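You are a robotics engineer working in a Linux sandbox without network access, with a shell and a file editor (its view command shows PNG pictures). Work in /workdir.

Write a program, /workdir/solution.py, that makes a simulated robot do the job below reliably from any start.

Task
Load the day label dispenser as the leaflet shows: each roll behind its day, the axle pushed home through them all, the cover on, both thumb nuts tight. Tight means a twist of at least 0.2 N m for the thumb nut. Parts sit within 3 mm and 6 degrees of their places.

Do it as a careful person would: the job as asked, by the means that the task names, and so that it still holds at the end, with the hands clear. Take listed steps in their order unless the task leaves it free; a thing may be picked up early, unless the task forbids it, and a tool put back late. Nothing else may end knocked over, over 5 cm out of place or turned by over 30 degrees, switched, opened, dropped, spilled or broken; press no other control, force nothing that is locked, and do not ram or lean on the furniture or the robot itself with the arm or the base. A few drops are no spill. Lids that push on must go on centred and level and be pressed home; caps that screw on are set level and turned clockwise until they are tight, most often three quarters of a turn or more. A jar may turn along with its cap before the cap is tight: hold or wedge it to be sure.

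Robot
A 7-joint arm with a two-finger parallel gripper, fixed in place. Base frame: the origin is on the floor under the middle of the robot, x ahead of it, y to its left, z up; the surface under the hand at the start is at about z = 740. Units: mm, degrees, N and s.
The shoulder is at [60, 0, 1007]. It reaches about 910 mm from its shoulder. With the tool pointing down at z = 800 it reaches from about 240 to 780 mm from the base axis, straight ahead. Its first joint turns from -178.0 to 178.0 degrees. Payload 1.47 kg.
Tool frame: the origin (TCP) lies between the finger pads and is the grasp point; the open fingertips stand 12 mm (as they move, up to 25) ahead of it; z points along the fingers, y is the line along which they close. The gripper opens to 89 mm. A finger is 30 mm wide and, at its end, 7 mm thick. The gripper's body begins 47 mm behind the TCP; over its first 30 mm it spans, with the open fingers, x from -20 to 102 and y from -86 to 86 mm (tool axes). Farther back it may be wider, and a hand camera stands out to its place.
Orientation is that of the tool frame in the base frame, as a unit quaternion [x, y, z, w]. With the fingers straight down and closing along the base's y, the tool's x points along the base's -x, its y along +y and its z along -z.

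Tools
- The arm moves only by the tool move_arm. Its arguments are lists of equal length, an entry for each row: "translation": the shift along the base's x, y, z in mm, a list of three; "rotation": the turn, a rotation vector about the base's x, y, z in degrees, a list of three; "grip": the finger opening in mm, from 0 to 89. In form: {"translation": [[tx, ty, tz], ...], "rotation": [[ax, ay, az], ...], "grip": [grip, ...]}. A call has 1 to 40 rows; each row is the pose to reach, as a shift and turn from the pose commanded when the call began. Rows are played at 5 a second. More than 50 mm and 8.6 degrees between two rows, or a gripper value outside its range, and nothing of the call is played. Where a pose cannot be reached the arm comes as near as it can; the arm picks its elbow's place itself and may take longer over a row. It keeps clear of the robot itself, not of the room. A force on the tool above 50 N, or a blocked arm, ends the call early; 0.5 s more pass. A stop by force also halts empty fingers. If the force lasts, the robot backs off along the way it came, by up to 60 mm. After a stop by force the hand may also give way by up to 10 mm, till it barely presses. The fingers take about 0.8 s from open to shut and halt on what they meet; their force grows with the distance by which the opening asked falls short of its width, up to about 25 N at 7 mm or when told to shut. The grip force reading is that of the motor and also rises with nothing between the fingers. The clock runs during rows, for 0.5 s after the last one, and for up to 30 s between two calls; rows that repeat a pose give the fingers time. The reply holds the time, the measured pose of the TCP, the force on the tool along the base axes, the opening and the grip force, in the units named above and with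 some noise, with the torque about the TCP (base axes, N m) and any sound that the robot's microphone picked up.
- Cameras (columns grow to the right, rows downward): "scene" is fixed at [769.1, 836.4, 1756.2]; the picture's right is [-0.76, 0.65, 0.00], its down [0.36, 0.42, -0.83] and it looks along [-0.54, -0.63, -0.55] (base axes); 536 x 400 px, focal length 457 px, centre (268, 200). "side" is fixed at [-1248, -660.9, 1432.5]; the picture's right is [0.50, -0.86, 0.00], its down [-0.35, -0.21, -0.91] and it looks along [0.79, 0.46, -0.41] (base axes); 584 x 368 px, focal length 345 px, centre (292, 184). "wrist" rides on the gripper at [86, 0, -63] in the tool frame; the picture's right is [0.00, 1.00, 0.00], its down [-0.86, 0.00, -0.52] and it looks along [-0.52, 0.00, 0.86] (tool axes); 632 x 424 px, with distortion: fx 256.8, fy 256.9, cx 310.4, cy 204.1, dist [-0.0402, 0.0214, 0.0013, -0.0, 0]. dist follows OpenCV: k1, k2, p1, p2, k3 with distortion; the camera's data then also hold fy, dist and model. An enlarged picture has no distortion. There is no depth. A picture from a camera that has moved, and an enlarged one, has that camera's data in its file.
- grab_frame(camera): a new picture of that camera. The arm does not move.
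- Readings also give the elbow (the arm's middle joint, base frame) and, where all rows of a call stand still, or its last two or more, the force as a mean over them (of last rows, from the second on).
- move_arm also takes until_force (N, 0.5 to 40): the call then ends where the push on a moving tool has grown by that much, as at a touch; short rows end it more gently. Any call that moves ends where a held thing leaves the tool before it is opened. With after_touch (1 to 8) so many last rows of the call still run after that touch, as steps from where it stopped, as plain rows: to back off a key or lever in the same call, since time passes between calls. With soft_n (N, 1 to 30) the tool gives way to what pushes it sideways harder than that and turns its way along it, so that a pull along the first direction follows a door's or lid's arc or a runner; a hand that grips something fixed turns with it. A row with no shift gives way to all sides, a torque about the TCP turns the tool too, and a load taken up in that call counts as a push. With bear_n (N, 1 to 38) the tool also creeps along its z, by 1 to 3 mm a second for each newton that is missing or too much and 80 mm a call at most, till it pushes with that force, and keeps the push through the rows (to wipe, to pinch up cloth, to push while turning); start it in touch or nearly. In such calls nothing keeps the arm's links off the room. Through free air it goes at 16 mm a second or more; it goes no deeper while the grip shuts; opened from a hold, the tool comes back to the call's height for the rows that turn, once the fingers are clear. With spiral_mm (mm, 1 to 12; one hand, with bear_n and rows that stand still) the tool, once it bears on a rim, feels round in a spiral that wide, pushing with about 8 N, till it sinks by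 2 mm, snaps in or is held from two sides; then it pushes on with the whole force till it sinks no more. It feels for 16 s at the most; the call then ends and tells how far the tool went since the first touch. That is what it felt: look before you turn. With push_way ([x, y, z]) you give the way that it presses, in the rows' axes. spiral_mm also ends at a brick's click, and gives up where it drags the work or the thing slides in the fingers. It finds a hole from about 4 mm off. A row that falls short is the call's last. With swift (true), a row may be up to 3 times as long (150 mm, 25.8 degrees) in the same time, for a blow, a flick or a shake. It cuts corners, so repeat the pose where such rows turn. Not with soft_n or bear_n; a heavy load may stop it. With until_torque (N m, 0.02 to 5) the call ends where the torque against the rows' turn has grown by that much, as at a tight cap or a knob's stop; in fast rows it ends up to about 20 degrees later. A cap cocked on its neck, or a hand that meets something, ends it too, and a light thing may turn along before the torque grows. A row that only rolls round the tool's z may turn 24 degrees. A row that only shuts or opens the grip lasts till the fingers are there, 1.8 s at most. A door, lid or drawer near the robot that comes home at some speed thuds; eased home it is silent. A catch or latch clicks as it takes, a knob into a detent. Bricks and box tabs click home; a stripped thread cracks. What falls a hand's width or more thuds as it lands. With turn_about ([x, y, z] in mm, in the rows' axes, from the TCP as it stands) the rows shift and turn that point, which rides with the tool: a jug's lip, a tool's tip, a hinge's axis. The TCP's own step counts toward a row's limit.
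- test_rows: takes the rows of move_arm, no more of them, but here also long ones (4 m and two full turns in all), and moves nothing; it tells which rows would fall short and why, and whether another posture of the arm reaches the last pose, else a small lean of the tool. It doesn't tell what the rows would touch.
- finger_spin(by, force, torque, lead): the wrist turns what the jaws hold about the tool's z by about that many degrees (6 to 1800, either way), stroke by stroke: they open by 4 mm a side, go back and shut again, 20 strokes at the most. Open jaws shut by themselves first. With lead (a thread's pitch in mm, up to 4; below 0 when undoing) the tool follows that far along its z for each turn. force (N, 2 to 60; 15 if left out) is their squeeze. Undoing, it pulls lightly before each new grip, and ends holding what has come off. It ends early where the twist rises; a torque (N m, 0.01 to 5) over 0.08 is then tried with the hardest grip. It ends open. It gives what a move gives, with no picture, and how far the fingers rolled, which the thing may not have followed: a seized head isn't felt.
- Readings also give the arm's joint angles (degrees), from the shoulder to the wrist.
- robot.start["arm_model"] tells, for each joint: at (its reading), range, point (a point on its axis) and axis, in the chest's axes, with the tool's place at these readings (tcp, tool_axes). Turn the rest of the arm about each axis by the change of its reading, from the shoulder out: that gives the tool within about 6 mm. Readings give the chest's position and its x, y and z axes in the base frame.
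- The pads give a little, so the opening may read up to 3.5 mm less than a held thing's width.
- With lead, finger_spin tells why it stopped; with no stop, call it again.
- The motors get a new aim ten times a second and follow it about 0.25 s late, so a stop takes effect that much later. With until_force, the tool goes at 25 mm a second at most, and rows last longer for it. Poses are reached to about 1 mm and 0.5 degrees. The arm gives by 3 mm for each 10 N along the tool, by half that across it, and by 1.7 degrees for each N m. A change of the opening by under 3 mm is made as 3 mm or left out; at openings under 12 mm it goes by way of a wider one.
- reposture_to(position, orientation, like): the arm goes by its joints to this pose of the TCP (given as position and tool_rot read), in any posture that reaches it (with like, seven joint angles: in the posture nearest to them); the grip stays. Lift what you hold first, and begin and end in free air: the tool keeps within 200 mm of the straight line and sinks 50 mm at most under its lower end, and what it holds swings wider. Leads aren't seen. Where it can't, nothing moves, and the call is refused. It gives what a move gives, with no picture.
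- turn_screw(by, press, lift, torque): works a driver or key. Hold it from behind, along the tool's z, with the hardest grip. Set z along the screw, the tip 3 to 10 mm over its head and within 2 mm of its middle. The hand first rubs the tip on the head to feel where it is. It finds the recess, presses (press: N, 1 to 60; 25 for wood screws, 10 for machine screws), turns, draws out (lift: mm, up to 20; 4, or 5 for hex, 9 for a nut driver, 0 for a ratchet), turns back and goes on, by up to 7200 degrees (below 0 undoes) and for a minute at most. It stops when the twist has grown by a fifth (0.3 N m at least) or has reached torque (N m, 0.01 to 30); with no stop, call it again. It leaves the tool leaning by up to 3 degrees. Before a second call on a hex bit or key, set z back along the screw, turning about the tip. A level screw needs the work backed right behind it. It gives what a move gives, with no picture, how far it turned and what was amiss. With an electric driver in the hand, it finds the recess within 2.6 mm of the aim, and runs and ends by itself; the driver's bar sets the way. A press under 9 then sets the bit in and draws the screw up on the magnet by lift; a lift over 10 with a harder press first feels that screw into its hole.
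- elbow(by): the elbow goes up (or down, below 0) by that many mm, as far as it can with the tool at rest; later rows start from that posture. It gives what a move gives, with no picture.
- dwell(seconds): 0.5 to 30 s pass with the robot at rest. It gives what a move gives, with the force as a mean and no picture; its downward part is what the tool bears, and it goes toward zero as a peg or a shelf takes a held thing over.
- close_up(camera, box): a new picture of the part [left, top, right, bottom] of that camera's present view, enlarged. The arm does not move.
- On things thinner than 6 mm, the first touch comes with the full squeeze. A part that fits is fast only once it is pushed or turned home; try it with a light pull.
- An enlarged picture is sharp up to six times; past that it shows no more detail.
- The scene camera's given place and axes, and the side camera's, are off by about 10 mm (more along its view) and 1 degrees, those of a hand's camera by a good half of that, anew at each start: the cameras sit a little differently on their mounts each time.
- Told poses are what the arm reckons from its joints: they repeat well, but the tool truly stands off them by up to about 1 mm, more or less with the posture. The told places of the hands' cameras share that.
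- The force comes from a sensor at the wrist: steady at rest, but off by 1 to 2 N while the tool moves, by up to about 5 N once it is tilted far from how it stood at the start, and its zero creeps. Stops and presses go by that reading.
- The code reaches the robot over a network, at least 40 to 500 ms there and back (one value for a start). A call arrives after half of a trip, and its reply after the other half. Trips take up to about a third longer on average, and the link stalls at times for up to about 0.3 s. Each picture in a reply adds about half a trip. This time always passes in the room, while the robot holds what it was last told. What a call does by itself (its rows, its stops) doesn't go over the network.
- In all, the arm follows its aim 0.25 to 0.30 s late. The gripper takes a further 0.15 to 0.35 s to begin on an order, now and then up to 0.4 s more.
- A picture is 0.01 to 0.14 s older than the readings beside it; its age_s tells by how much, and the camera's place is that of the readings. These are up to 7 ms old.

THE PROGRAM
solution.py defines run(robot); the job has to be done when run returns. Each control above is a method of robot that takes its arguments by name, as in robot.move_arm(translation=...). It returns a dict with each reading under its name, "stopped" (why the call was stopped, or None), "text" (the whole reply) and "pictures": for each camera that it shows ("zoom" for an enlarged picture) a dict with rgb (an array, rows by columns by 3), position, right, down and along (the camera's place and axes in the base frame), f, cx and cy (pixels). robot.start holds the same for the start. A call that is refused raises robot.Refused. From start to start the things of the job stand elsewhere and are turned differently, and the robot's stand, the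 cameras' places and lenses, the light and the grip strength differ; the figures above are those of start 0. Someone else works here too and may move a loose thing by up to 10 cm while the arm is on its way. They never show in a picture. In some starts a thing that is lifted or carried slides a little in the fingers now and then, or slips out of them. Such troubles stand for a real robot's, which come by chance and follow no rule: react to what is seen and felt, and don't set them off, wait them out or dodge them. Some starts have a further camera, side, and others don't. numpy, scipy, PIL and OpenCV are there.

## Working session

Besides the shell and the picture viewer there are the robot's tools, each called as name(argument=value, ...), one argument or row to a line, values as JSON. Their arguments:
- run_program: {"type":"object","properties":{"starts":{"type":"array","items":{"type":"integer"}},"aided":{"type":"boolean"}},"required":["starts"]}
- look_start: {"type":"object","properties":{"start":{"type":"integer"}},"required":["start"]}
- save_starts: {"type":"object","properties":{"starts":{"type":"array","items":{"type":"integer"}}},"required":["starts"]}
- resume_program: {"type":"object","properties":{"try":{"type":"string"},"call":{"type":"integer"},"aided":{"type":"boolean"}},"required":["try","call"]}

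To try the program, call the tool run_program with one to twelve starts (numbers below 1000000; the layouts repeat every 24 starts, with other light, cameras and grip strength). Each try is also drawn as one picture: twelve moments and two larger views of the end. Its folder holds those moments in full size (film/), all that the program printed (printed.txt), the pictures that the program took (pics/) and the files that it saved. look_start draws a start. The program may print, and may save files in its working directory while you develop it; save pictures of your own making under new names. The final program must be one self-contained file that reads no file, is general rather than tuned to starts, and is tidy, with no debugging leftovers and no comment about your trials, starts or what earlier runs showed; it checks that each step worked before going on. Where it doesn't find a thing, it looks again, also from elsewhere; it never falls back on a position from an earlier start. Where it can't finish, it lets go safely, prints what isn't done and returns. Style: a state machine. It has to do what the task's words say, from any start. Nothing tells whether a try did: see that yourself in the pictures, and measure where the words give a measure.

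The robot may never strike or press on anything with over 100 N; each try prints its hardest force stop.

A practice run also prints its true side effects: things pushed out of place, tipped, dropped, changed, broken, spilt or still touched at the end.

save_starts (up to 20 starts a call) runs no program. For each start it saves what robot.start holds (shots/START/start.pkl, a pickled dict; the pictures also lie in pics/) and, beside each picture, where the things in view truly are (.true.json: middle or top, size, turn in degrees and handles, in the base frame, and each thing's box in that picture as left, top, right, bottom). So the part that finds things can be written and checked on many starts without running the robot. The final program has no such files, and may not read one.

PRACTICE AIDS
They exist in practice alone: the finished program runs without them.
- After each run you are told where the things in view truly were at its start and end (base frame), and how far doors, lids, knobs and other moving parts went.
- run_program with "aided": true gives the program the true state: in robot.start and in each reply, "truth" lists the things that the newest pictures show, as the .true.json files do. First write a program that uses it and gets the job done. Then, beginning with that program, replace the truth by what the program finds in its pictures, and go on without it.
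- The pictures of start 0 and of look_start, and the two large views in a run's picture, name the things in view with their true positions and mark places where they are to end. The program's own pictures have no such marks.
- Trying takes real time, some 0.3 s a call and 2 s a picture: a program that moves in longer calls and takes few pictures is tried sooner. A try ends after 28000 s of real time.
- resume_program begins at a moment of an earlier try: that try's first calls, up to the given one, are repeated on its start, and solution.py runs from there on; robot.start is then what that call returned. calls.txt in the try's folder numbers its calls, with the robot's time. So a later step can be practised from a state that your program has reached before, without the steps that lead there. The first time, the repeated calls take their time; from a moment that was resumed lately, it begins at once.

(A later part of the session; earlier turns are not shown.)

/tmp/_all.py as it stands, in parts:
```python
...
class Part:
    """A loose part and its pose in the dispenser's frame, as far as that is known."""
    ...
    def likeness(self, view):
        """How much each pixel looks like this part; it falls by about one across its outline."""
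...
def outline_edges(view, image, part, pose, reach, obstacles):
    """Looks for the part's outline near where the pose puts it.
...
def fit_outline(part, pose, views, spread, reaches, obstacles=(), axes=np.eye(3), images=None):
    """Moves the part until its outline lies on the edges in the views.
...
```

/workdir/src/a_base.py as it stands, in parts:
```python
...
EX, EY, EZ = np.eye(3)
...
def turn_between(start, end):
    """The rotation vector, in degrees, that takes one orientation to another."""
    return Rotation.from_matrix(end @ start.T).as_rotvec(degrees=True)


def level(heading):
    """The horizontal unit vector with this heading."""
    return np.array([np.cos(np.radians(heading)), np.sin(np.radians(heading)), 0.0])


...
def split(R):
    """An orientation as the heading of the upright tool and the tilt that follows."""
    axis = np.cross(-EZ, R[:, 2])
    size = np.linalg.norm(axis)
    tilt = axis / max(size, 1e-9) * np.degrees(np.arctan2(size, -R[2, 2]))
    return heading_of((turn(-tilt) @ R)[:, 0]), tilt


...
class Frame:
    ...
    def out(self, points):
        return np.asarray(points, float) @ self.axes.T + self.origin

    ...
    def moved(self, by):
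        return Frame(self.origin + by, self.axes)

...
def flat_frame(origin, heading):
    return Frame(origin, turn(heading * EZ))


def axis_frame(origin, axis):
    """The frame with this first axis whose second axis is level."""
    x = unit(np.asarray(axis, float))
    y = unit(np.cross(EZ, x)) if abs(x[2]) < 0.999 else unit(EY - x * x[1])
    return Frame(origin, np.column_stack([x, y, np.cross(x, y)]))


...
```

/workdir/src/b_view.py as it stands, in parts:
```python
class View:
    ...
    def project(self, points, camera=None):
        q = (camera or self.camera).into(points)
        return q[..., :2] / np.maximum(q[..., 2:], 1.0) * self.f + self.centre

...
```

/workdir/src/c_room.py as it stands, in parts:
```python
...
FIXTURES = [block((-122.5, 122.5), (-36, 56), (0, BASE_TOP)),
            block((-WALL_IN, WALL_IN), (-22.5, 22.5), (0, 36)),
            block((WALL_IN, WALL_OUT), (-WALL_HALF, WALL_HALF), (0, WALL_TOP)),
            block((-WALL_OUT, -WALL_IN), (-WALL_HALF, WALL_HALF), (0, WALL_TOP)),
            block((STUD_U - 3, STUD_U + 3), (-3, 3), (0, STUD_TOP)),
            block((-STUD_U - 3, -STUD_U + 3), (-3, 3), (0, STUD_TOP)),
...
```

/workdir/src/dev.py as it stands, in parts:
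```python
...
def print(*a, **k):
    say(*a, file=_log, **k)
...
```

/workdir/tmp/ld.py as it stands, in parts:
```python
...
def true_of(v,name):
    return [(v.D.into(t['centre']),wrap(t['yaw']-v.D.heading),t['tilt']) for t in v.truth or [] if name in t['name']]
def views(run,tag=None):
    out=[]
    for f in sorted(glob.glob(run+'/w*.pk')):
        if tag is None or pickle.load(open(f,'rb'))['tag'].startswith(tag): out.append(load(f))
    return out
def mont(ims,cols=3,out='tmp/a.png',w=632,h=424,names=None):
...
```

```bash
cd /workdir && cat src/e_job.py src/dev.py src/h.py; cat tmp/ld.py; cat tmp/t_spot.py
```

```text
class Job:
    def __init__(self, robot):
        self.robot = robot
        self.hand = Hand(robot)
        self.eye = Eye(robot, self.hand)
        self.frame = None

    def clear_at(self, p, R, opening=OPEN, obstacles=FIXTURES):
        return clearance(self.frame.into(Frame(p, R).out(hand_points(opening))), obstacles)

    def go(self, p, R, grip=None, height=165.0, step=40.0):
        self.hand.travel(p, R, self.frame.origin[2] + height, step, grip)

    def vantage(self, target, distance, sight=-EZ, heading=None, off_axis=12.0):
        """A safe pose that shows the target (dispenser frame), as nearly along `sight` as can be."""
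        target = self.frame.out(target)
        sight = self.frame.axes @ unit(np.asarray(sight, float))
        options = []
        for roll in range(-135, 136, 15):
            for lean in range(-10, 61, 10):
                for side in (-20, -10, 0, 10, 20):
                    R = attitude(azimuth(target) + roll, lean, side)
                    p = viewpoint(target, distance, R, off_axis)
                    if in_reach(p, R, 3.0):
                        off = np.degrees(np.arccos(np.clip(unit(target - p - R @ LENS) @ sight, -1, 1)))
                        want = heading_of(self.hand.R[:, 0]) if heading is None else self.frame.heading + heading
                        twist = abs(wrap(azimuth(target) + roll - want))
                        options.append((off + (0.08 if heading is None else 0.5) * twist + 0.2 * abs(side), p, R))
        for _, p, R in sorted(options, key=lambda option: option[0]):
            if self.frame.into(p)[2] > 105.0 and self.clear_at(p, R) > 25.0:
                return p, R
        raise Trouble('no place from which to look')

    def locate(self):
        """Finds the day strip, first from where the hand stands, then from above."""
        hand = self.hand
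        everywhere = np.arange(0.0, 360.0, 5.0)

        def search():
            view = self.eye.look()
            return find_strip(view, np.append(view.camera.origin[:2], TABLE_NOMINAL), 600.0, everywhere, 4.0)

        score, guess = search()
        first = azimuth(guess.origin if score > 0.12 else hand.p)
        radius = np.linalg.norm((guess.origin - SHOULDER)[:2]) if score > 0.35 else 560.0
        for offset in (0, 35, -35, 70, -70, 105, -105):
            R = attitude(first + offset, 25.0)
            p = SHOULDER + np.clip(radius - 80.0, 420.0, 600.0) * level(first + offset)
            p[2] = TABLE_NOMINAL + 345.0
            hand.travel(p, R, p[2], grip=OPEN)
            score, guess = search()
            if score > 0.45:
                view = self.eye.look(guess.out(corners((-170, 170), (-10, 100), (BASE_TOP,))))
                score, self.frame = find_strip(view, guess.origin, 170.0, guess.heading + np.arange(-6, 7), 1.5)
                if score > 0.5:
                    return 'calibrate'
        raise Trouble('the dispenser was not found')

    def calibrate(self):
        """Views the day strip from all round, for the camera's mount and the dispenser's frame."""
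        strip = np.array([0.0, LABEL_V, BASE_TOP])
        outward = wrap(azimuth(self.frame.origin) - self.frame.heading)
        views, guesses = [], []
        for roll, distance, sight, off_axis in ((0, 230, (0, -0.1, -1), 5), (60, 330, (0.5, 0, -1), 18),
                                                (130, 210, (0, -0.6, -1), 0), (90, 220, (-0.4, -0.1, -1), 12),
                                                (0, 320, (0, 0.2, -1), 22), (-60, 210, (0.3, -0.5, -1), 10),
                                                (-130, 300, (0, -0.3, -1), 5), (-90, 220, (0, 0.1, -1), 15)):
            self.go(*self.vantage(strip, distance, sight, outward + roll, off_axis), height=220.0)
            view = self.eye.look(self.frame.out(corners((-120, 120), (25, 63), (BASE_TOP,))))
            score, guess = find_strip(view, self.frame.out(strip * [1, 1, 0]), 125.0,
                                      self.frame.heading + np.arange(-3, 3.1, 0.5), 1.0)
            if score > 0.2 and np.linalg.norm(guess.origin - self.frame.origin) < 25.0:
                views.append(view)
                guesses.append(guess)
        if len(views) < 5:
            raise Trouble('the day strip was not seen from enough sides')
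        mount, frame, error, count = calibrate(views, guesses)
        if error > 0.25 or count < 300:
            raise Trouble('the views of the day strip do not agree')
        self.eye.mount, self.frame = mount, frame
        print('calibrated: %d border points, %.2f mm apart' % (count, error))
        return 'survey'


# ---- development only ----
import pickle, time, traceback, sys, os, glob, builtins
np.set_printoptions(precision=2, suppress=True, linewidth=160)
_log = open('log.txt', 'w', buffering=1)
say = builtins.print
def print(*a, **k):
    say(*a, file=_log, **k)
class Spy:
    def __init__(s, robot):
        s._r = robot; s.start = robot.start; s.Refused = robot.Refused; s.truth = {}; s.n = 0; s.t = 0; s.last = robot.start; s.verbose = True
        s.take(robot.start)
    def take(s, r):
        nuts = 0
        for t in r.get('truth') or []:
            k = t['name']
            if k == 'thumb nut':
                k = k + str(nuts); nuts += 1
            s.truth[k] = t
        s.fresh = r.get('truth')
        if 't' in r: s.t = r['t']; s.last = r
    def __getattr__(s, k):
        f = getattr(s._r, k)
        def call(**kw):
            r = f(**kw); s.n += 1; s.take(r)
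            if k not in ('close_up', 'grab_frame', 'test_rows'):
                extra = {a: b for a, b in r.items() if a not in ('stopped', 'text', 't', 'position', 'tool_rot', 'force', 'moment', 'grip_width', 'grip_force', 'joint angles', 'elbow', "joints allow a turn about the tool's z of", 'chest position', 'chest axes', 'truth', 'pictures', 'mean force')}
                if s.verbose or extra or r['stopped']:
                    J = JOB[0]
                    p = np.array(r['position']); F = np.array(r.get('mean force', r['force'])); M = np.array(r['moment'])
                    if J and J.frame is not None: p = J.frame.into(p); F = F @ J.frame.axes; M = M @ J.frame.axes
                    o = {a: b for a, b in kw.items() if a not in ('translation', 'rotation', 'grip', 'push_way')}
                    print(f"   [{s.n} t={s.t}] {k if k != 'move_arm' else len(kw['grip'])} {o or ''} p={p.round(1)} F={F.round(1)} M={M} w={r['grip_width']} gf={r['grip_force']}", (r['stopped'] or '').replace('the force on the tool changed by as much as was asked', 'TOUCH').split('; the commanded')[0], {a: b for a, b in extra.items() if not a.startswith('stop')} or '', 'SHORT' if 'out of reach' in r['text'] else '')
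            return r
        return call
JOB = [None]; TAG = ['']
_look = Eye.look
def look(self, points=None):
    v = _look(self, points)
    J = JOB[0]; v.n = self.robot.n; v.truth = self.robot.fresh
    fr = lambda f: None if f is None else (f.origin, f.axes)
    ok, jpg = cv2.imencode('.png', v.rgb[..., ::-1])
    pickle.dump(dict(png=jpg, f=v.f, centre=v.centre, told=fr(v.told), tool=fr(v.tool), opening=v.opening, mount=fr(self.mount), frame=fr(J.frame), truth=self.robot.fresh, tag=TAG[0], inD=True, tint=self.tint, extra=flat(getattr(J, 'parts', None))), open('w%04d.pk' % self.robot.n, 'wb'))
    return v
Eye.look = look
def truth_frame(th):
    red = np.array(th['red label roll']['centre']); br = np.array(th['brown label roll']['centre'])
    h = round(heading_of(br - red) / 45) * 45
    o = red + 374 * level(h) - 35 * level(h + 90); o[2] = 740
    return flat_frame(o, h)
def tell(J, *names):
    for t in J.robot.fresh or []:
        if any(n in t['name'] for n in names):
            print('   TRUE', t['name'], J.frame.into(t['centre']).round(1), 'yaw', round(wrap(t['yaw'] - J.frame.heading), 1), 'tilt', t['tilt'], t['foot_top_z'], ('pitch %.1f' % axle_pitch(t)) if 'axle' in t['name'] else '', {k: v for k, v in t.items() if k not in ('name', 'centre', 'size', 'yaw', 'tilt', 'foot_top_z')} or '')
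def peek(J, *names):
    """fresh truth of everything via the scene camera"""
    J.robot.grab_frame(camera='scene'); tell(J, *names)
def flat(o):
    if isinstance(o, Frame): return ('F', o.origin, o.axes)
    if isinstance(o, dict): return {k: flat(v) for k, v in o.items()}
    if isinstance(o, list): return [flat(v) for v in o]
    if type(o).__name__ == 'Part': return ('P', flat(o.__dict__))
    return o
def unflat(o):
    if isinstance(o, tuple) and len(o) == 3 and isinstance(o[0], str) and o[0] == 'F': return Frame(o[1], o[2])
    if isinstance(o, tuple) and len(o) == 2 and isinstance(o[0], str) and o[0] == 'P':
        p = Part.__new__(Part); p.__dict__.update(unflat(o[1])); return p
    if isinstance(o, dict): return {k: unflat(v) for k, v in o.items()}
    if isinstance(o, list): return [unflat(v) for v in o]
    return o
def checkpoint(J, state):
    J.hand.line(rest=0)
    d = dict(job=flat({k: v for k, v in J.__dict__.items() if k not in ('robot', 'hand', 'eye')}), eye=flat({k: v for k, v in J.eye.__dict__.items() if k not in ('robot', 'hand')}),
             aim=(J.hand.aim_p, J.hand.aim_R, J.hand.grip), n=J.robot.n, state=state, t=J.robot.t, p=J.hand.p, truth=J.robot.truth)
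    pickle.dump(d, open('c%04d.ck' % J.robot.n, 'wb')); print('CHECKPOINT', state, J.robot.n, J.robot.t)
def make(robot):
    """a fresh job, or the one whose checkpoint matches the resumed moment"""
    robot = Spy(robot)
    if robot.start['t'] < 1:
        J = Job(robot); JOB[0] = J; return J, 'locate'
    best = None
    for f in sorted(glob.glob('/workdir/runs/*/c*.ck'), reverse=True):
        d = pickle.load(open(f, 'rb'))
        e = abs(d['t'] - robot.start['t']) * 0.02 + np.abs(d['p'] - robot.start['position']).max()
        if best is None or e < best[0]: best = (e, f, d)
    e, f, d = best; say('resume from', f, e)
    J = Job.__new__(Job); JOB[0] = J; J.robot = robot; J.hand = Hand(robot); J.hand.aim_p, J.hand.aim_R, J.hand.grip = d['aim']
    J.eye = Eye.__new__(Eye); J.eye.__dict__.update(unflat(d['eye'])); J.eye.robot, J.eye.hand = robot, J.hand
    J.__dict__.update(unflat(d['job'])); robot.n = d['n']; robot.truth = {**d['truth'], **robot.truth}
    return J, d['state']
def axle_pitch(t):
    ext = t['foot_top_z'][1] - t['foot_top_z'][0]; tilt = np.radians(t['tilt'])
    ps = np.radians(np.arange(0, 30, 0.05)); r = np.arccos(np.clip(np.cos(tilt) / np.cos(ps), -1, 1))
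    return np.degrees(ps[np.abs(262 * np.sin(ps) + 22 * np.cos(ps) * (np.abs(np.cos(r)) + np.sin(r)) - ext).argmin()])
def to(J, tool, **k):
    t = J.frame.carry(tool); return J.hand.line(t.origin, t.axes, **k)
def goto(J, tool, **k):
    t = J.frame.carry(tool); return J.go(t.origin, t.axes, **k)
def tool_now(J): return J.frame.holding(J.hand.frame)
def aim_now(J): return J.frame.holding(Frame(J.hand.aim_p, J.hand.aim_R))
import sys,pickle,json,glob,time,os
os.chdir('/workdir')
_src=''.join(open(f).read() for f in ['src/a_base.py','src/b_view.py','src/c_room.py']+sorted(glob.glob('src/d_*.py'))+sorted(glob.glob('src/e_*.py')))
open('/tmp/_all.py','w').write(_src)
exec(compile(_src,'/tmp/_all.py','exec'))
np.set_printoptions(precision=2,suppress=True,linewidth=170)
_tints={}
def tint_of(run):
    if run not in _tints:
        _tints[run]=None
        fs=[f for f in sorted(glob.glob(run+'/w*.pk')) if pickle.load(open(f,'rb'))['tag'] in ('survey',)]
        if not fs: fs=[f for f in sorted(glob.glob(run+'/w*.pk')) if pickle.load(open(f,'rb'))['tag'] in ('locate',)][-1:]
        if not fs: fs=[f for f in sorted(glob.glob('runs/009_start1/w*.pk')) if pickle.load(open(f,'rb'))['tag'] in ('locate',)][-1:]
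        _tints[run]=load(fs[0],False).white
    return _tints[run]
def load(f,tinted=True):
    d=pickle.load(open(f,'rb'))
    rgb=cv2.imdecode(d['png'],1)[...,::-1].copy()
    o,A=d['told']
    D=Frame(*d['frame']) if d['frame'] else None
    within=WORLD if (D is None or d.get('inD') or d['tag'] in ('locate','calib')) else D
    tint=d['tint'] if 'tint' in d else tint_of(os.path.dirname(f)) if tinted else None
    v=View(dict(rgb=rgb,f=d['f'],cx=d['centre'][0]+.5,cy=d['centre'][1]+.5,position=o,right=A[:,0],down=A[:,1],along=A[:,2]),Frame(*d['tool']),d['opening'],Frame(*d['mount']),within,tint)
    v.tag=d['tag']; v.truth=d['truth']; v.D=D; v.file=f; v.mount=Frame(*d['mount']); v.extra=d.get('extra')
    return v
def true_of(v,name):
    return [(v.D.into(t['centre']),wrap(t['yaw']-v.D.heading),t['tilt']) for t in v.truth or [] if name in t['name']]
def views(run,tag=None):
    out=[]
    for f in sorted(glob.glob(run+'/w*.pk')):
        if tag is None or pickle.load(open(f,'rb'))['tag'].startswith(tag): out.append(load(f))
    return out
def mont(ims,cols=3,out='tmp/a.png',w=632,h=424,names=None):
    L=[]
    for i,im in enumerate(ims):
        if hasattr(im,'rgb'): nm=im.file[5:].replace('.pk','')+' '+im.tag; im=im.rgb
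        else: nm=names[i] if names else ''
        if im.dtype!=np.uint8: im=(np.clip(np.nan_to_num(im.astype(float)),0,1)*255).astype(np.uint8)
        if im.ndim==2: im=np.dstack([im]*3)
        im=np.ascontiguousarray(im[...,::-1]); c=np.zeros((h,w,3),np.uint8); s=min(w/im.shape[1],h/im.shape[0])
        if abs(s-1)>0.01: im=cv2.resize(im,None,fx=s,fy=s,interpolation=cv2.INTER_AREA if s<1 else cv2.INTER_CUBIC)
        im=im[:h,:w]; c[:im.shape[0],:im.shape[1]]=im
        cv2.putText(c,nm,(3,12),0,0.42,(255,0,255),1); L.append(c)
    while len(L)%cols: L.append(np.zeros((h,w,3),np.uint8))
    cv2.imwrite(out,np.vstack([np.hstack(L[i:i+cols]) for i in range(0,len(L),cols)]))
exec(open('tmp/ld.py').read())
for r in sorted(glob.glob('runs/00[67]_*')):
    V=views(r,'survey')
    for v in (V[0],V[2]):
        t0=time.time(); area=work_area(v); s=r[5:]+' '
        for n in DAYS:
            sc,p=spot_roll(v,area,Part('roll',n)); T=true_of(v,n+' label')
            s+='%s %.2f '%(n[:3],sc)+('%2.0f %3.0f|'%(np.linalg.norm((p.origin-T[0][0])[:2]),p.heading if abs(p.axes[2,0])<.5 else 999) if p and T else '  -   |')
        P=dark_patches(v,area); sc,p=spot_axle(v,area,P); T=true_of(v,'axle')
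        s+=' axle %.2f '%sc+('%.0f %.1f'%(np.linalg.norm(p.origin-T[0][0]),wrap(p.heading-T[0][1]-180)) if p and T else '')
        T=true_of(v,'thumb'); s+=' nuts '+' '.join('%.2f:%.0f%s'%(sc,min([np.linalg.norm(p.origin-t[0]) for t in T]+[999]),'' if p.axes[2,0]>.5 else 's') for sc,p in spot_nuts(v,P))
        sc,p=spot_cover(v,area,Part('cover','cover')); T=true_of(v,'cover')
        s+=' cov %.2f '%sc+('%.0f %.1f'%(np.linalg.norm(p.origin-T[0][0]),wrap(2*(p.heading-T[0][1]))/2) if p and T else '')
        print(s,'%.1fs'%(time.time()-t0))
```

```bash
cd /workdir && cat src/x2.py src/x3.py src/x5.py | head -170; ls runs; cat > tmp/a.py <<'E'
exec(open('tmp/ld.py').read())
R=sorted(glob.glob('runs/00[67]_*'))
print(R)
V=views(R[0],'survey')
print([ (v.tag) for v in views(R[0])])
mont(V,cols=2)
E
python3 tmp/a.py
```

```text
def to(J, tool, **k):
    t = J.frame.carry(tool); return J.hand.line(t.origin, t.axes, **k)
def goto(J, tool, **k):
    t = J.frame.carry(tool); return J.go(t.origin, t.axes, **k)
def tool_now(J): return J.frame.holding(J.hand.frame)
def run(robot):
    J, state = make(robot); robot = J.robot; H = J.hand
    if state == 'locate':
        robot.verbose = False
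        TAG[0] = 'locate'; J.locate(); TAG[0] = 'calib'; J.calibrate()
        T = truth_frame(robot.truth)
        print('fine', T.into(J.frame.origin), wrap(J.frame.heading - T.heading), 'mount', J.eye.mount.origin, turn_between(np.eye(3), J.eye.mount.axes))
        robot.verbose = True
        checkpoint(J, 'rolls')
    for name, u in zip(DAYS, BAY_U):
        if state not in ('locate', 'rolls'): break
        TAG[0] = 'hover ' + name
        c = J.frame.into(robot.truth[name + ' label roll']['centre'])
        R = attitude(0.0)
        off = -2.0 if u > 90 else 2.0 if u < -90 else 0.0
        g = Frame(off * EX + EZ * (tip_ahead(52) - 11), R)
        goto(J, g.moved(c).backed(75), grip=68)
        J.eye.look(J.frame.out(c + corners((-45, 45), (-45, 45), (0,)))); tell(J, name)
        c = J.frame.into(robot.truth[name + ' label roll']['centre'])
        to(J, g.moved(c).backed(45), rest=1)
        to(J, g.moved(c), step=10, rest=2)
        H.set_grip(46)
        TAG[0] = 'held ' + name
        H.shift(EZ * 60, step=15, rest=2)
        place = g.moved([u, 0, BORE_Z])
        goto(J, place.moved(EZ * 45), height=160)
        J.eye.look(H.frame.out(corners((-30, 30), (-35, 35), (-20, 40)))); tell(J, name)
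        to(J, place.moved(EZ * 5), step=8, rest=2, until_force=5)
        to(J, place.moved(EZ * -3), step=1, until_force=3)
        H.feel()
        H.set_grip(64)
        H.shift(EZ * 70, step=15, rest=1)
        TAG[0] = 'placed ' + name
        J.eye.look(J.frame.out(corners((u - 40, u + 40), (-35, 35), (20, 72)))); tell(J, name)
    if state in ('locate', 'rolls'):
        checkpoint(J, 'axle'); state = 'axle'
    if state == 'axle':
        peek(J, 'axle', 'roll')
        t = robot.truth['axle rod']; c = J.frame.into(t['centre']); h = wrap(t['yaw'] + 180 - J.frame.heading)
        R = attitude(h)
        if not in_reach(J.frame.out(c), J.frame.axes @ R): print('roll', wrist_roll(J.frame.out(c), J.frame.axes @ R))
        g = Frame(np.array([c[0], c[1], 1.5 + 25]), R)
        goto(J, g.backed(75), grip=36)
        TAG[0] = 'hover axle'; J.eye.look(); tell(J, 'axle'); H.feel()
        to(J, g.backed(15), step=12, rest=1)
        to(J, g, step=2, rest=2, until_force=4)
        H.set_grip(0)
        H.shift(EZ * 80, step=10, rest=4)
        TAG[0] = 'held axle'; J.eye.look(); tell(J, 'axle')
        pre = Frame([-WALL_OUT - 131 - 12, 0, 46 + 18.5], attitude(0))
        goto(J, pre.moved(EZ * 60), height=150)
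        to(J, pre, step=10, rest=4)
        J.eye.look(); tell(J, 'axle')
        checkpoint(J, 'insert')
def run(robot):
    J, state = make(robot); robot = J.robot; H = J.hand
    U = J.frame.axes[:, 0]
    if state == 'axle':
        back = 72
        peek(J, 'axle')
        t = robot.truth['axle rod']; c = J.frame.into(t['centre']); h = wrap(t['yaw'] + 180 - J.frame.heading)
        R = attitude(h); c = c - back * level(h)
        g = Frame(np.array([c[0], c[1], 3 + 25]), R)
        goto(J, g.backed(75), grip=26)
        to(J, g.backed(15), step=12, rest=1)
        to(J, g, step=2, rest=2, until_force=4)
        H.set_grip(0)
        H.shift(EZ * 80, step=10, rest=2)
        pre = Frame([-WALL_OUT - 131 - back - 8, 0, 46 + 18.5], turn(-1.4 * EY) @ attitude(0))
        goto(J, pre.moved(EZ * 60), height=150)
        to(J, pre, step=10, rest=4); peek(J, 'axle')
        ok = H.shift(U * 16, step=1, until_force=3); H.feel(); peek(J, 'axle')
        if not ok:
            H.line(rest=30, bear_n=10, spiral_mm=6, push_way=U.tolist()); print(H.reply['text'][:900]); H.feel(); peek(J, 'axle')
        H.shift(U * (-WALL_OUT - 18 - tool_now(J).origin[0]), step=4, until_force=5); H.feel(); peek(J, 'axle')
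        H.set_grip(20); peek(J, 'axle', 'roll')
        H.shift(EZ * 40, step=10, grip=40)
        TAG[0] = 'half'
        J.go(*J.vantage(np.array([-180, 0, 46.]), 170, sight=(0, -0.8, -1), heading=90)); J.eye.look(J.frame.out(corners((-250, -100), (-20, 20), (46,)))); tell(J, 'axle')
        checkpoint(J, 'regrip')
    c = J.frame.into(robot.truth['axle rod']['centre'])
    tip = c[0] + 131; pitch = np.degrees((45 - 38.5) / (tip + 110))
    rod = axis_frame([-110, 0, 45], [1, 0, -np.radians(pitch)]); rod = rod.moved(rod.axes[:, 0] * (c[0] + 110))
    grip = Frame([-131 + 16 + 2 - 15, 0, 25 - 12], attitude(0))
    g = rod.carry(grip)
    goto(J, g.backed(60), grip=40)
    to(J, g.backed(25), step=12, rest=1); to(J, g, step=4, rest=2, until_force=4)
    H.set_grip(0); H.feel(); peek(J, 'axle')
    lev = axis_frame([c[0], 0, 45], EX)
    to(J, lev.carry(grip), step=1, rest=3); peek(J, 'axle')
    for u in (-80, -60, -40, -26):
        to(J, axis_frame([u, 0, 45], EX).carry(grip), step=3, until_force=6); H.feel(); peek(J, 'axle')
    checkpoint(J, 'far')
    to(J, axis_frame([-5, 0, 45], EX).carry(grip), step=1, until_force=5); H.feel(); peek(J, 'axle', 'roll')
def run(robot):
    J, state = make(robot); robot = J.robot; H = J.hand
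    U = J.frame.axes[:, 0]
    if state == 'cover':
        peek(J, 'cover')
        t = robot.truth['clear cover']; c = J.frame.into(t['centre']); h = wrap(t['yaw'] - J.frame.heading)
        if abs(h) > 90: h = wrap(h + 180)
        cover = flat_frame(c, h)
        obs = FIXTURES + [(lambda P, u=u: drum_distance(P, flat_frame([u, 0, 46], 0), 26, 12.5)) for u in BAY_U]
        for e in (-60, -45, -30, -15, 0, 15, 30, 45, 60):
            g = J.frame.carry(cover.carry(Frame([e, 0, tip_ahead(56) - 7], attitude(0))))
            print(e, J.clear_at(g.origin, g.axes, 64, obs), J.clear_at(g.origin, g.axes, 56, obs))
        grip = Frame([-30, 0, tip_ahead(56) - 7], attitude(0))
        g = cover.carry(grip)
        goto(J, g.backed(90), grip=64)
        TAG[0] = 'hover cover'; J.eye.look()
        to(J, g.backed(12), step=8, rest=1, until_force=4); to(J, g, step=3, rest=2, until_force=4)
        H.set_grip(0)
        H.shift(J.frame.axes @ [0, -10, 20], step=5, rest=1, until_force=5)
        H.shift(EZ * 100, step=10, rest=2)
        TAG[0] = 'held cover'; J.eye.look(); tell(J, 'cover')
        seat = flat_frame([0, 0, WALL_TOP + 3], 0)
        goto(J, seat.moved(EZ * 22).carry(grip), height=140)
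        J.eye.look(); tell(J, 'cover')
        checkpoint(J, 'cover_down')
        to(J, seat.moved(EZ * -3).carry(grip), step=1, until_force=2.5); H.feel(); peek(J, 'cover')
        J.eye.look()
        H.set_grip(68); H.shift(EZ * 60, step=10)
        TAG[0] = 'placed cover'
        for u in (-117, 117):
            J.go(*J.vantage(np.array([u, 0, 90.]), 150, sight=(0, 0, -1), heading=0)); J.eye.look(J.frame.out(corners((u - 20, u + 20), (-30, 30), (85,)))); tell(J, 'cover')
        checkpoint(J, 'nut')
    peek(J, 'nut')
    t = robot.truth['thumb nut0']; c = J.frame.into(t['centre'])
    grip = Frame([0, 0, 25 - 5], attitude(0))
    goto(J, grip.moved(c).backed(60), grip=40)
    TAG[0] = 'hover nut'; J.eye.look(J.frame.out(c + corners((-25, 25), (-25, 25), (0,))))
    to(J, grip.moved(c).backed(15), step=10); to(J, grip.moved(c), step=3, rest=2, until_force=4)
    H.set_grip(0); H.shift(EZ * 60, step=10)
    top = np.array([STUD_U, 0, STUD_TOP + 8])
    goto(J, grip.moved(top + 10 * EZ), height=160)
    TAG[0] = 'held nut'; J.eye.look(H.frame.out(corners((-20, 20), (-25, 25), (0, 45)))); tell(J, 'nut')
    to(J, grip.moved(top - 14 * EZ), step=1, until_force=3); H.feel()
    J.eye.look(H.frame.out(corners((-20, 20), (-25, 25), (0, 45)))); tell(J, 'nut')
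    checkpoint(J, 'spin')
003_start10
004_start10
005_start10
006_start0
006_start14
006_start4
007_start1
007_start11
007_start12
007_start13
007_start15
007_start2
007_start3
007_start5
007_start6
007_start7
007_start8
007_start9
008_start1
009_start1
010_start1
011_start1
012_start1
013_start1
014_start1
015_start1
016_start1
017_start1
018_start1
019_start1
020_start1
['runs/006_start0', 'runs/006_start14', 'runs/006_start4', 'runs/007_start1', 'runs/007_start11', 'runs/007_start12', 'runs/007_start13', 'runs/007_start15', 'runs/007_start2', 'runs/007_start3', 'runs/007_start5', 'runs/007_start6', 'runs/007_start7', 'runs/007_start8', 'runs/007_start9']
['locate', 'locate', 'locate', 'calib', 'calib', 'calib', 'calib', 'calib', 'calib', 'calib', 'calib', 'survey', 'survey', 'survey', 'survey', 'brown label roll', 'orange label roll', 'black label roll', 'axle rod', 'clear cover', 'thumb nut0']
```

View /workdir/tmp/a.png

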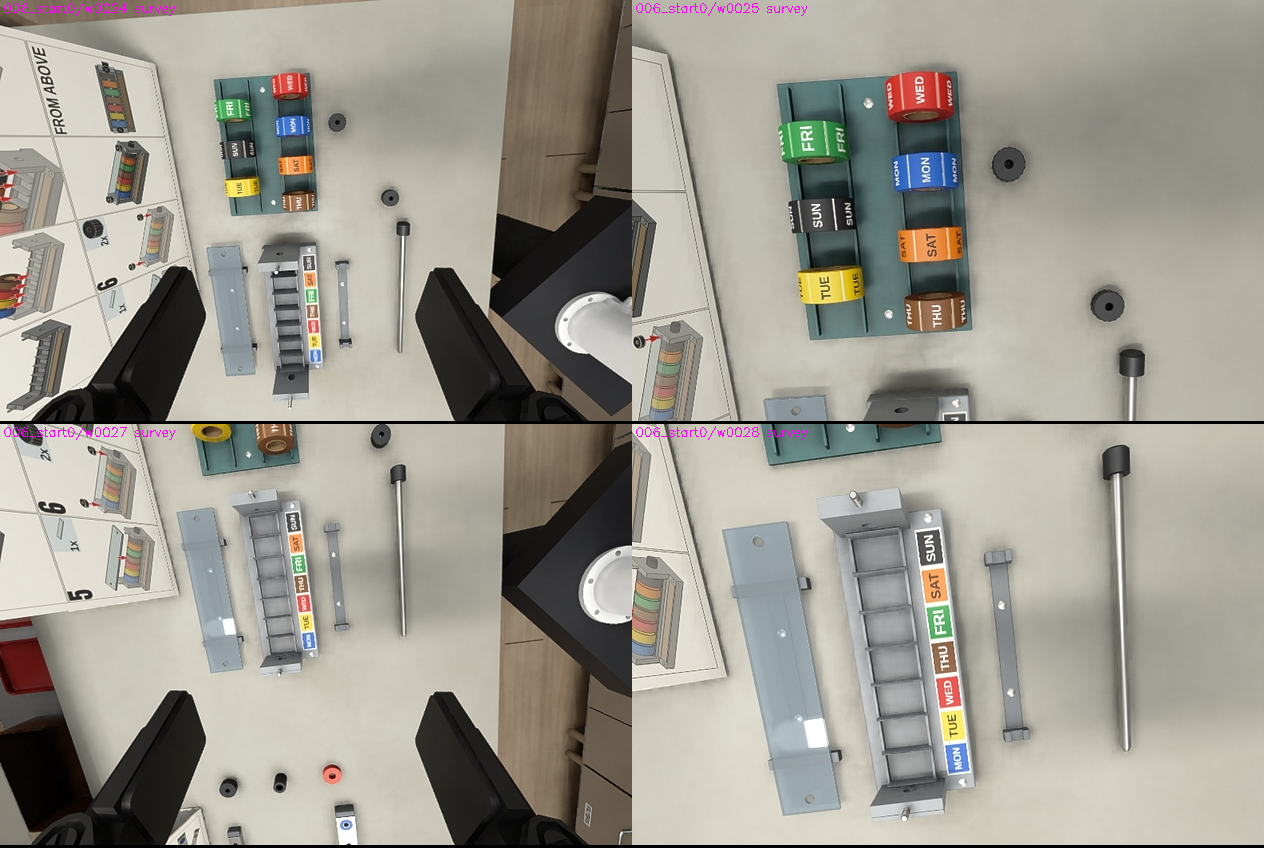

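View /workdir/start0/pics/000_scene.png

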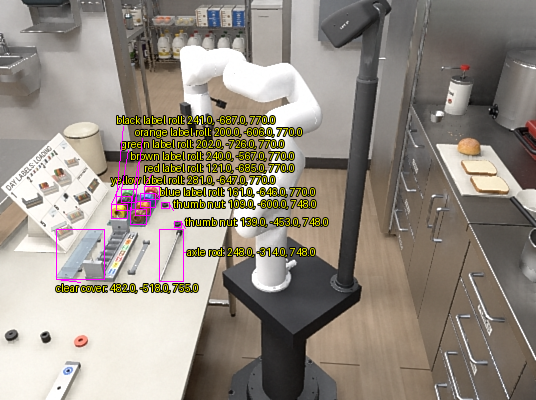

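```bash
cd /workdir && cat > tmp/t_fit.py <<'E'
exec(open('tmp/ld.py').read())
def draw(v,part,pose,reach=1.0,obst=()):
    im=cv2.resize(v.rgb,None,fx=1,fy=1).copy()
    pts,nrm,pix,fall=outline_edges(v,part.likeness(v),part,pose,reach,obst)
    for p,q,f in zip(v.project(pose.out(pts)),pix,fall):
        cv2.circle(im,tuple(np.round(p*8).astype(int)),8,(0,255,0) if f>0.08 else (255,0,0),-1,shift=3)
    return im
rng=np.random.default_rng(0)
ims=[]
for r in sorted(glob.glob('runs/00[67]_*'))[:15]:
    for v in views(r):
        if 'roll' in v.tag: part=Part('roll',v.tag.split()[0]); T=true_of(v,v.tag)[0]; pose=axis_frame(T[0],EX); spread=(8,8,1,3,3,8)
        elif 'axle' in v.tag: part=Part('axle','axle'); T=true_of(v,'axle')[0]; pose=axis_frame(T[0],level(T[1]+180)-0.023*EZ*(T[0][2]<12)); spread=(8,8,1,.1,.3,3)
        elif 'cover' in v.tag: part=Part('cover','cover'); T=true_of(v,'cover')[0]; pose=flat_frame(T[0],T[1]); spread=(8,8,1,1,1,3)
        elif 'nut' in v.tag:
            part=Part('nut','nut'); Ts=true_of(v,'thumb'); T=min(Ts,key=lambda t:np.linalg.norm(v.project(t[0])-v.centre*0-[316,212])); pose=axis_frame(T[0],EZ); spread=(8,8,.5,.1,.1,.1)
        else: continue
        g=pose.moved([*rng.normal(0,3,2),0])
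        t0=time.time()
        p,q=fit_outline(part,g,[v],spread,(8,4,2,1),FIXTURES[:-1])
        print(r[5:],v.tag.ljust(18),'q %.2f'%q,(p.origin-pose.origin).round(1),turn_between(pose.axes,p.axes).round(1),'tilt',T[2],'%.2fs'%(time.time()-t0))
        if len(ims)<6: ims.append(draw(v,part,p,1.0,FIXTURES[:-1]))
mont(ims,cols=3)
E
python3 tmp/t_fit.py | sort -k2,2 -s
```

```text
006_start0 axle rod           q 0.25 [ 2.1  4.1 -0. ] [-0.  -0.   0.8] tilt 1 0.06s
006_start14 axle rod           q 0.42 [5.3 3.1 0. ] [-0.  -0.   0.9] tilt 1 0.07s
006_start4 axle rod           q 0.30 [-0.7 -4.  -0.8] [-0.  -0.1 -2.1] tilt 8 0.06s
007_start1 axle rod           q 0.67 [ 1.1 -1.3  0.2] [ 0.   0.1 -0.4] tilt 1 0.06s
007_start11 axle rod           q 0.48 [-1.1  5.5 -0. ] [-0.  -0.   0.5] tilt 1 0.05s
007_start12 axle rod           q 0.35 [-0.4  5.  -1. ] [-0.  -0.2  1.6] tilt 1 0.06s
007_start13 axle rod           q 0.20 [-1.3  2.9  0. ] [-0.   0.   1.1] tilt 1 0.07s
007_start15 axle rod           q 0.42 [-2.5  0.6 -0.5] [ 0.  -0.   0.6] tilt 1 0.08s
007_start2 axle rod           q 0.50 [-0.3 -4.1  1.4] [ 0.  -0.  -0.2] tilt 1 0.08s
007_start3 axle rod           q 0.25 [ 0.4 -5.  -1. ] [-0.  -0.2 -2.2] tilt 1 0.08s
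007_start5 axle rod           q 0.27 [-2.6  0.3 -0.6] [ 0.  -0.   1.3] tilt 11 0.07s
007_start6 axle rod           q 0.40 [-9.   6.8 -0. ] [-0.  -0.   0.2] tilt 1 0.07s
007_start7 axle rod           q 0.21 [-2.4  4.6 -0.4] [-0.   0.1 -2.3] tilt 1 0.08s
007_start8 axle rod           q 0.19 [-0.7 -3.3 -0.8] [-0.  -0.1 -1.6] tilt 11 0.07s
007_start9 axle rod           q 0.36 [ 0.7 -1.9 -0.6] [-0.  -0.1 -0.9] tilt 8 0.07s
006_start0 black label roll   q 0.97 [ 0.7 -1.8 -1. ] [-0.5  0.6 -0. ] tilt 90 0.05s
006_start14 black label roll   q 0.94 [-0.2 -0.9 -1.1] [-0.5 -0.2  0.1] tilt 90 0.05s
006_start4 black label roll   q 0.93 [-0.9 -0.3 -0.9] [ 0.1 -0.2  0.1] tilt 90 0.04s
007_start1 black label roll   q 0.52 [1.  8.5 0.1] [ 0.4 -0.7  0.4] tilt 90 0.04s
007_start11 black label roll   q 0.94 [-0.1 -1.4 -1.1] [ 0.2 -0.1  0. ] tilt 90 0.04s
007_start12 black label roll   q 0.98 [-0.6  0.1 -0.7] [ 0.1 -0.2  0. ] tilt 90 0.04s
007_start13 black label roll   q 0.98 [ 0.5 -0.1 -0.7] [-0.1  0.7  0.1] tilt 90 0.05s
007_start15 black label roll   q 1.00 [-1.1  1.2 -0.4] [0.5 0.6 0. ] tilt 90 0.05s
007_start2 black label roll   q 1.00 [-0.6 -2.3 -1.5] [ 0.4  1.3 -0.2] tilt 90 0.06s
007_start3 black label roll   q 0.94 [ 0.5 -0.8 -1.1] [-0.3  0.7 -0.1] tilt 90 0.05s
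007_start5 black label roll   q 0.98 [ 0.4 -0.8 -1. ] [ 0.3  0.6 -0.1] tilt 90 0.05s
007_start6 black label roll   q 0.96 [ 0.8 -0.5 -0.5] [-0.3 -0.4  0. ] tilt 90 0.05s
007_start7 black label roll   q 0.95 [ 1.1 -0.3 -0.7] [-0.2 -0.3  0. ] tilt 90 0.05s
007_start8 black label roll   q 0.99 [ 0.3 -0.3 -0.3] [-0.2 -0.3  0.1] tilt 90 0.05s
007_start9 black label roll   q 0.99 [ 0.1 -0.1 -0.7] [ 0.  -0.4  0.1] tilt 90 0.05s
006_start0 brown label roll   q 0.94 [ 0.7 -0.9 -1.3] [ 0.5 -0.3  0. ] tilt 90 0.06s
006_start14 brown label roll   q 0.99 [-0.1 -1.1 -0.9] [-0.2  0.2  0. ] tilt 90 0.05s
006_start4 brown label roll   q 0.93 [-0.9 -0.3 -0.5] [-0.1 -0.5  0.1] tilt 90 0.05s
007_start1 brown label roll   q 0.97 [ 1.  -1.4 -0.7] [ 0.2 -0.2  0. ] tilt 90 0.04s
007_start11 brown label roll   q 0.97 [-0.3 -0.9 -1. ] [ 0.3  0.1 -0. ] tilt 90 0.04s
007_start12 brown label roll   q 0.99 [-1.2  0.1 -0.7] [-0.1 -0.1 -0. ] tilt 90 0.04s
007_start13 brown label roll   q 0.96 [ 0.7 -0.  -1. ] [ 0.1 -0.3  0.1] tilt 90 0.05s
007_start15 brown label roll   q 0.99 [-1.4  1.3 -0.9] [-0.2  0.2  0.1] tilt 90 0.05s
007_start2 brown label roll   q 0.94 [ 0.1 -2.  -1.7] [-0.5  0.7 -0.1] tilt 90 0.05s
007_start3 brown label roll   q 0.99 [ 0.6 -0.1 -0.9] [-0.   0.2  0. ] tilt 90 0.05s
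007_start5 brown label roll   q 0.94 [ 1.6 -0.7 -0.8] [-0.  -0.5  0.1] tilt 90 0.05s
007_start6 brown label roll   q 0.94 [ 0.5 -0.5 -0.9] [ 0.1 -0.4  0.1] tilt 90 0.05s
007_start7 brown label roll   q 0.98 [ 1.1 -0.5 -0.9] [0.2 0.  0. ] tilt 90 0.06s
007_start8 brown label roll   q 1.00 [ 0.2 -0.3 -0.8] [-0.1 -0.   0. ] tilt 90 0.05s
007_start9 brown label roll   q 0.95 [-0.1 -0.1 -0.6] [ 0.1 -0.1  0. ] tilt 90 0.05s
006_start0 clear cover        q 1.00 [-0.3 -1.1 -3.7] [ 0.1 -0.3  0. ] tilt 0 0.06s
006_start14 clear cover        q 0.98 [-4.9 -1.5  0. ] [0.2 0.1 0. ] tilt 5 0.06s
006_start4 clear cover        q 0.97 [-0.3  0.3 -2.7] [-0.4 -3.2  0.3] tilt 4 0.06s
007_start1 clear cover        q 0.97 [-0.1 -0.7 -2.9] [0.6 0.2 0.3] tilt 0 0.06s
007_start11 clear cover        q 0.96 [-6.3 -0.7 -2.4] [ 0.4  0.5 -0.2] tilt 0 0.06s
007_start12 clear cover        q 0.97 [-2.4  0.7 -2.3] [ 0.1 -0.3  0. ] tilt 0 0.06s
007_start13 clear cover        q 1.00 [ 0.3 -0.4 -2.2] [ 0.1 -0.3  0.3] tilt 0 0.07s
007_start15 clear cover        q 0.99 [-3.2  1.3 -3.5] [ 0.3 -0.1  0.1] tilt 0 0.08s
007_start2 clear cover        q 0.98 [-0.5 -2.4 -3.2] [-0.2  0.1 -0.5] tilt 0 0.07s
007_start3 clear cover        q 1.00 [ 0.  -0.3 -2.6] [-0.6  0.2  0.1] tilt 0 0.07s
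007_start5 clear cover        q 0.97 [-0.7 -0.8 -2. ] [-0.4  3.4 -0.3] tilt 4 0.07s
007_start6 clear cover        q 0.94 [-0.6 -0.3 -1.9] [-0.  -0.3  0.2] tilt 0 0.07s
007_start7 clear cover        q 0.99 [ 0.4  0.  -2.6] [ 0.  -0.2  0.3] tilt 0 0.07s
007_start8 clear cover        q 1.00 [-1.   0.5 -3.4] [ 0.4 -0.   0.4] tilt 0 0.07s
007_start9 clear cover        q 0.97 [-0.1  0.5 -2.6] [ 0.   0.7 -0.4] tilt 0 0.08s
006_start0 orange label roll  q 0.95 [ 0.5 -1.7  0.7] [-0.2 -0.4  0. ] tilt 90 0.05s
006_start14 orange label roll  q 1.00 [-0.1 -1.1  0.2] [ 0.3 -0.4  0.1] tilt 90 0.05s
006_start4 orange label roll  q 1.00 [-1.  -0.3  1. ] [ 0.1 -0.1  0. ] tilt 90 0.04s
007_start1 orange label roll  q 0.99 [ 1.  -1.7  1.4] [-0.1  0.1  0. ] tilt 90 0.04s
007_start11 orange label roll  q 1.00 [-0.1 -1.   0.2] [-0.3 -0.3 -0. ] tilt 90 0.04s
007_start12 orange label roll  q 1.00 [-0.9  0.3  0.8] [ 0.  -0.5  0.1] tilt 90 0.04s
007_start13 orange label roll  q 0.97 [ 1.  -0.1  1.1] [-0.3 -0.   0. ] tilt 90 0.05s
007_start15 orange label roll  q 1.00 [-1.4  1.3  0.6] [ 0.  -0.3  0.1] tilt 90 0.05s
007_start2 orange label roll  q 0.99 [-0.  -2.3 -0.3] [ 0.2  0.2 -0.2] tilt 90 0.05s
007_start3 orange label roll  q 1.00 [ 0.7 -0.9  0.3] [-0.2 -0.2  0. ] tilt 90 0.05s
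007_start5 orange label roll  q 0.96 [ 1.2 -1.5  1. ] [-0.3 -0.2 -0. ] tilt 90 0.05s
007_start6 orange label roll  q 1.00 [ 0.8 -0.3  1.1] [-0.2  0.   0. ] tilt 90 0.05s
007_start7 orange label roll  q 1.00 [ 1.  -0.5  0.4] [-0.5 -0.5 -0. ] tilt 90 0.06s
007_start8 orange label roll  q 1.00 [0.6 0.2 0.7] [-0.3 -0.6  0.1] tilt 90 0.05s
007_start9 orange label roll  q 1.00 [0.1 0.2 0.4] [ 0.5 -0.3  0. ] tilt 90 0.05s
006_start0 thumb nut0         q 1.00 [ 0.8 -1.5 -0. ] [ 0. -0. -0.] tilt 0 0.03s
006_start14 thumb nut0         q 0.98 [-0.6 -1.2  0.2] [ 0. -0.  0.] tilt 0 0.03s
006_start4 thumb nut0         q 1.00 [-0.9  0.3  0.1] [0. 0. 0.] tilt 0 0.02s
007_start1 thumb nut0         q 1.00 [ 0.9 -1.   0.1] [0. 0. 0.] tilt 0 0.02s
007_start11 thumb nut0         q 1.00 [ 0.3 -0.4  0.1] [-0.  0.  0.] tilt 0 0.03s
007_start12 thumb nut0         q 1.00 [-0.8  0.8  0.2] [0. 0. 0.] tilt 0 0.02s
007_start13 thumb nut0         q 1.00 [ 1.2 -0.1  0.1] [-0.  0. -0.] tilt 0 0.03s
007_start15 thumb nut0         q 1.00 [-2.1  0.6  0.2] [-0. -0.  0.] tilt 0 0.03s
007_start2 thumb nut0         q 1.00 [ 0.1 -2.3  0. ] [-0.  0. -0.] tilt 0 0.04s
007_start3 thumb nut0         q 1.00 [ 0.5 -0.7  0.1] [0. 0. 0.] tilt 0 0.04s
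007_start5 thumb nut0         q 1.00 [ 1.1 -0.8  0.1] [-0.  0.  0.] tilt 0 0.03s
007_start6 thumb nut0         q 1.00 [ 0.4 -1.   0.1] [ 0.  0. -0.] tilt 0 0.03s
007_start7 thumb nut0         q 1.00 [ 1.3 -0.2 -0. ] [0. 0. 0.] tilt 0 0.03s
007_start8 thumb nut0         q 1.00 [0.3 0.5 0.2] [-0. -0.  0.] tilt 0 0.04s
007_start9 thumb nut0         q 1.00 [ 0.2 -0.2  0.1] [-0.  0. -0.] tilt 0 0.04s
```

View /workdir/tmp/a.png

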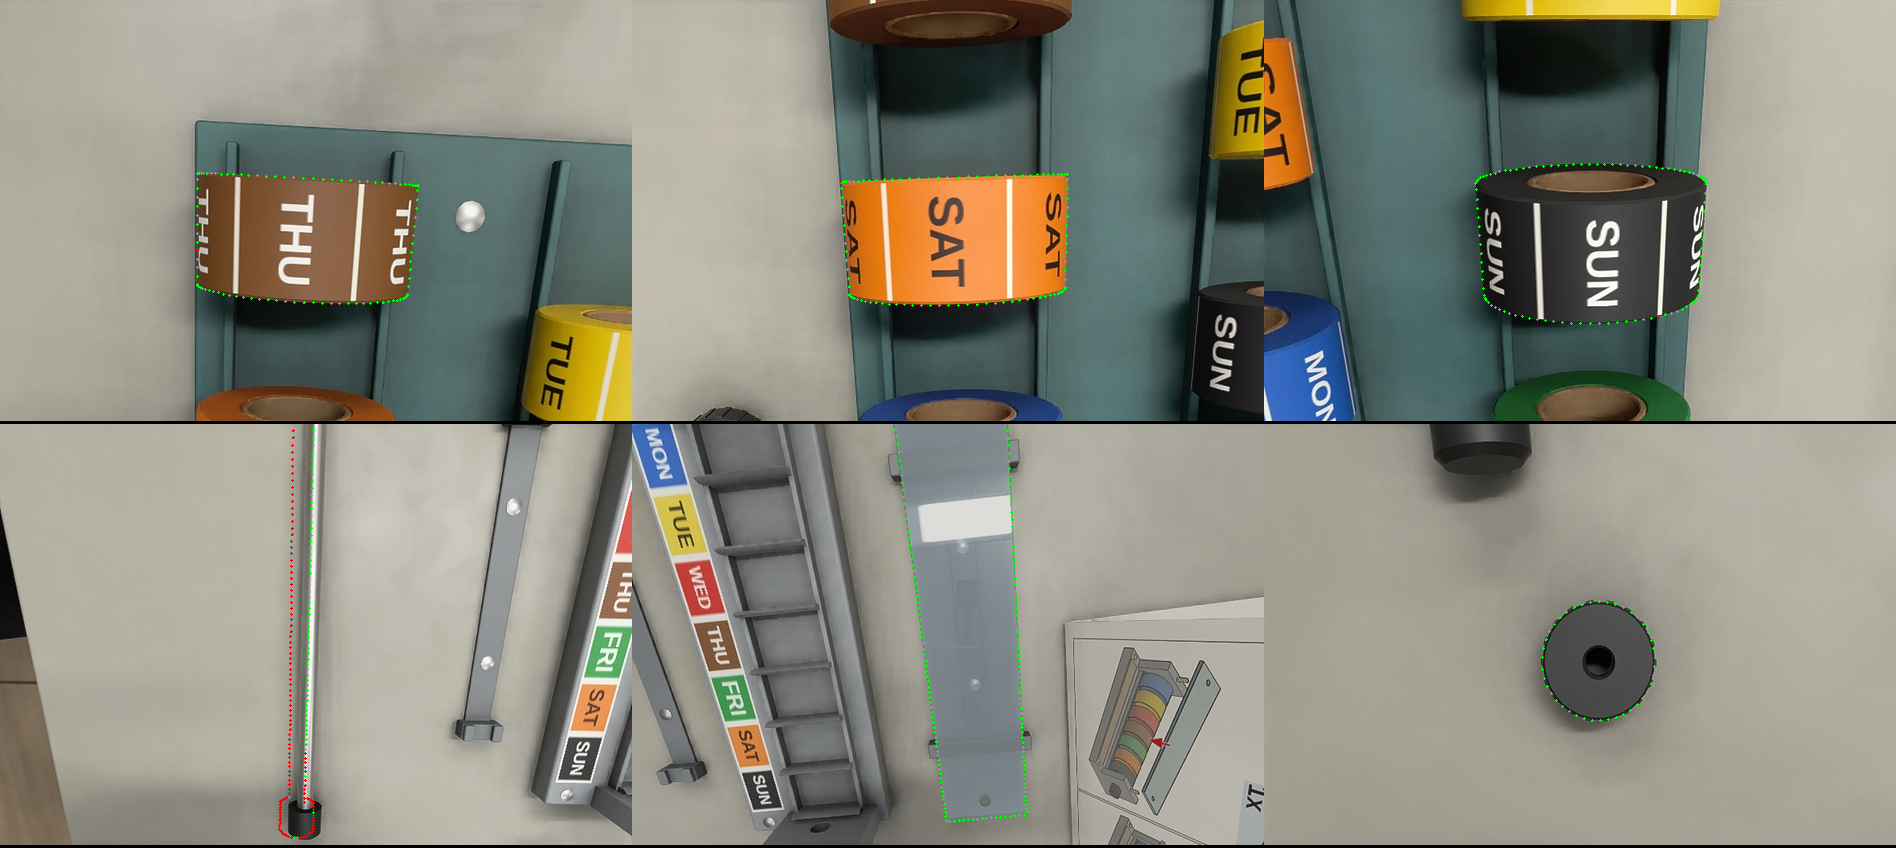

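```bash
cd /workdir && cat > tmp/a.py <<'E'
exec(open('tmp/ld.py').read())
ims=[]
for r in ['runs/009_start1','runs/013_start1','runs/014_start1','runs/017_start1']:
    for v in views(r):
        if any(k in v.tag for k in('axle','half','home','cover','nut')): ims.append(v)
print([v.tag for v in ims])
mont(ims[:15],cols=3)
E
python3 tmp/a.py
```

```text
['hover axle', 'held axle', 'held axle', 'half', 'home', 'home', 'home', 'hover cover', 'held cover', 'held cover', 'held cover', 'placed cover', 'placed cover', 'hover nut', 'held nut', 'held nut']
```

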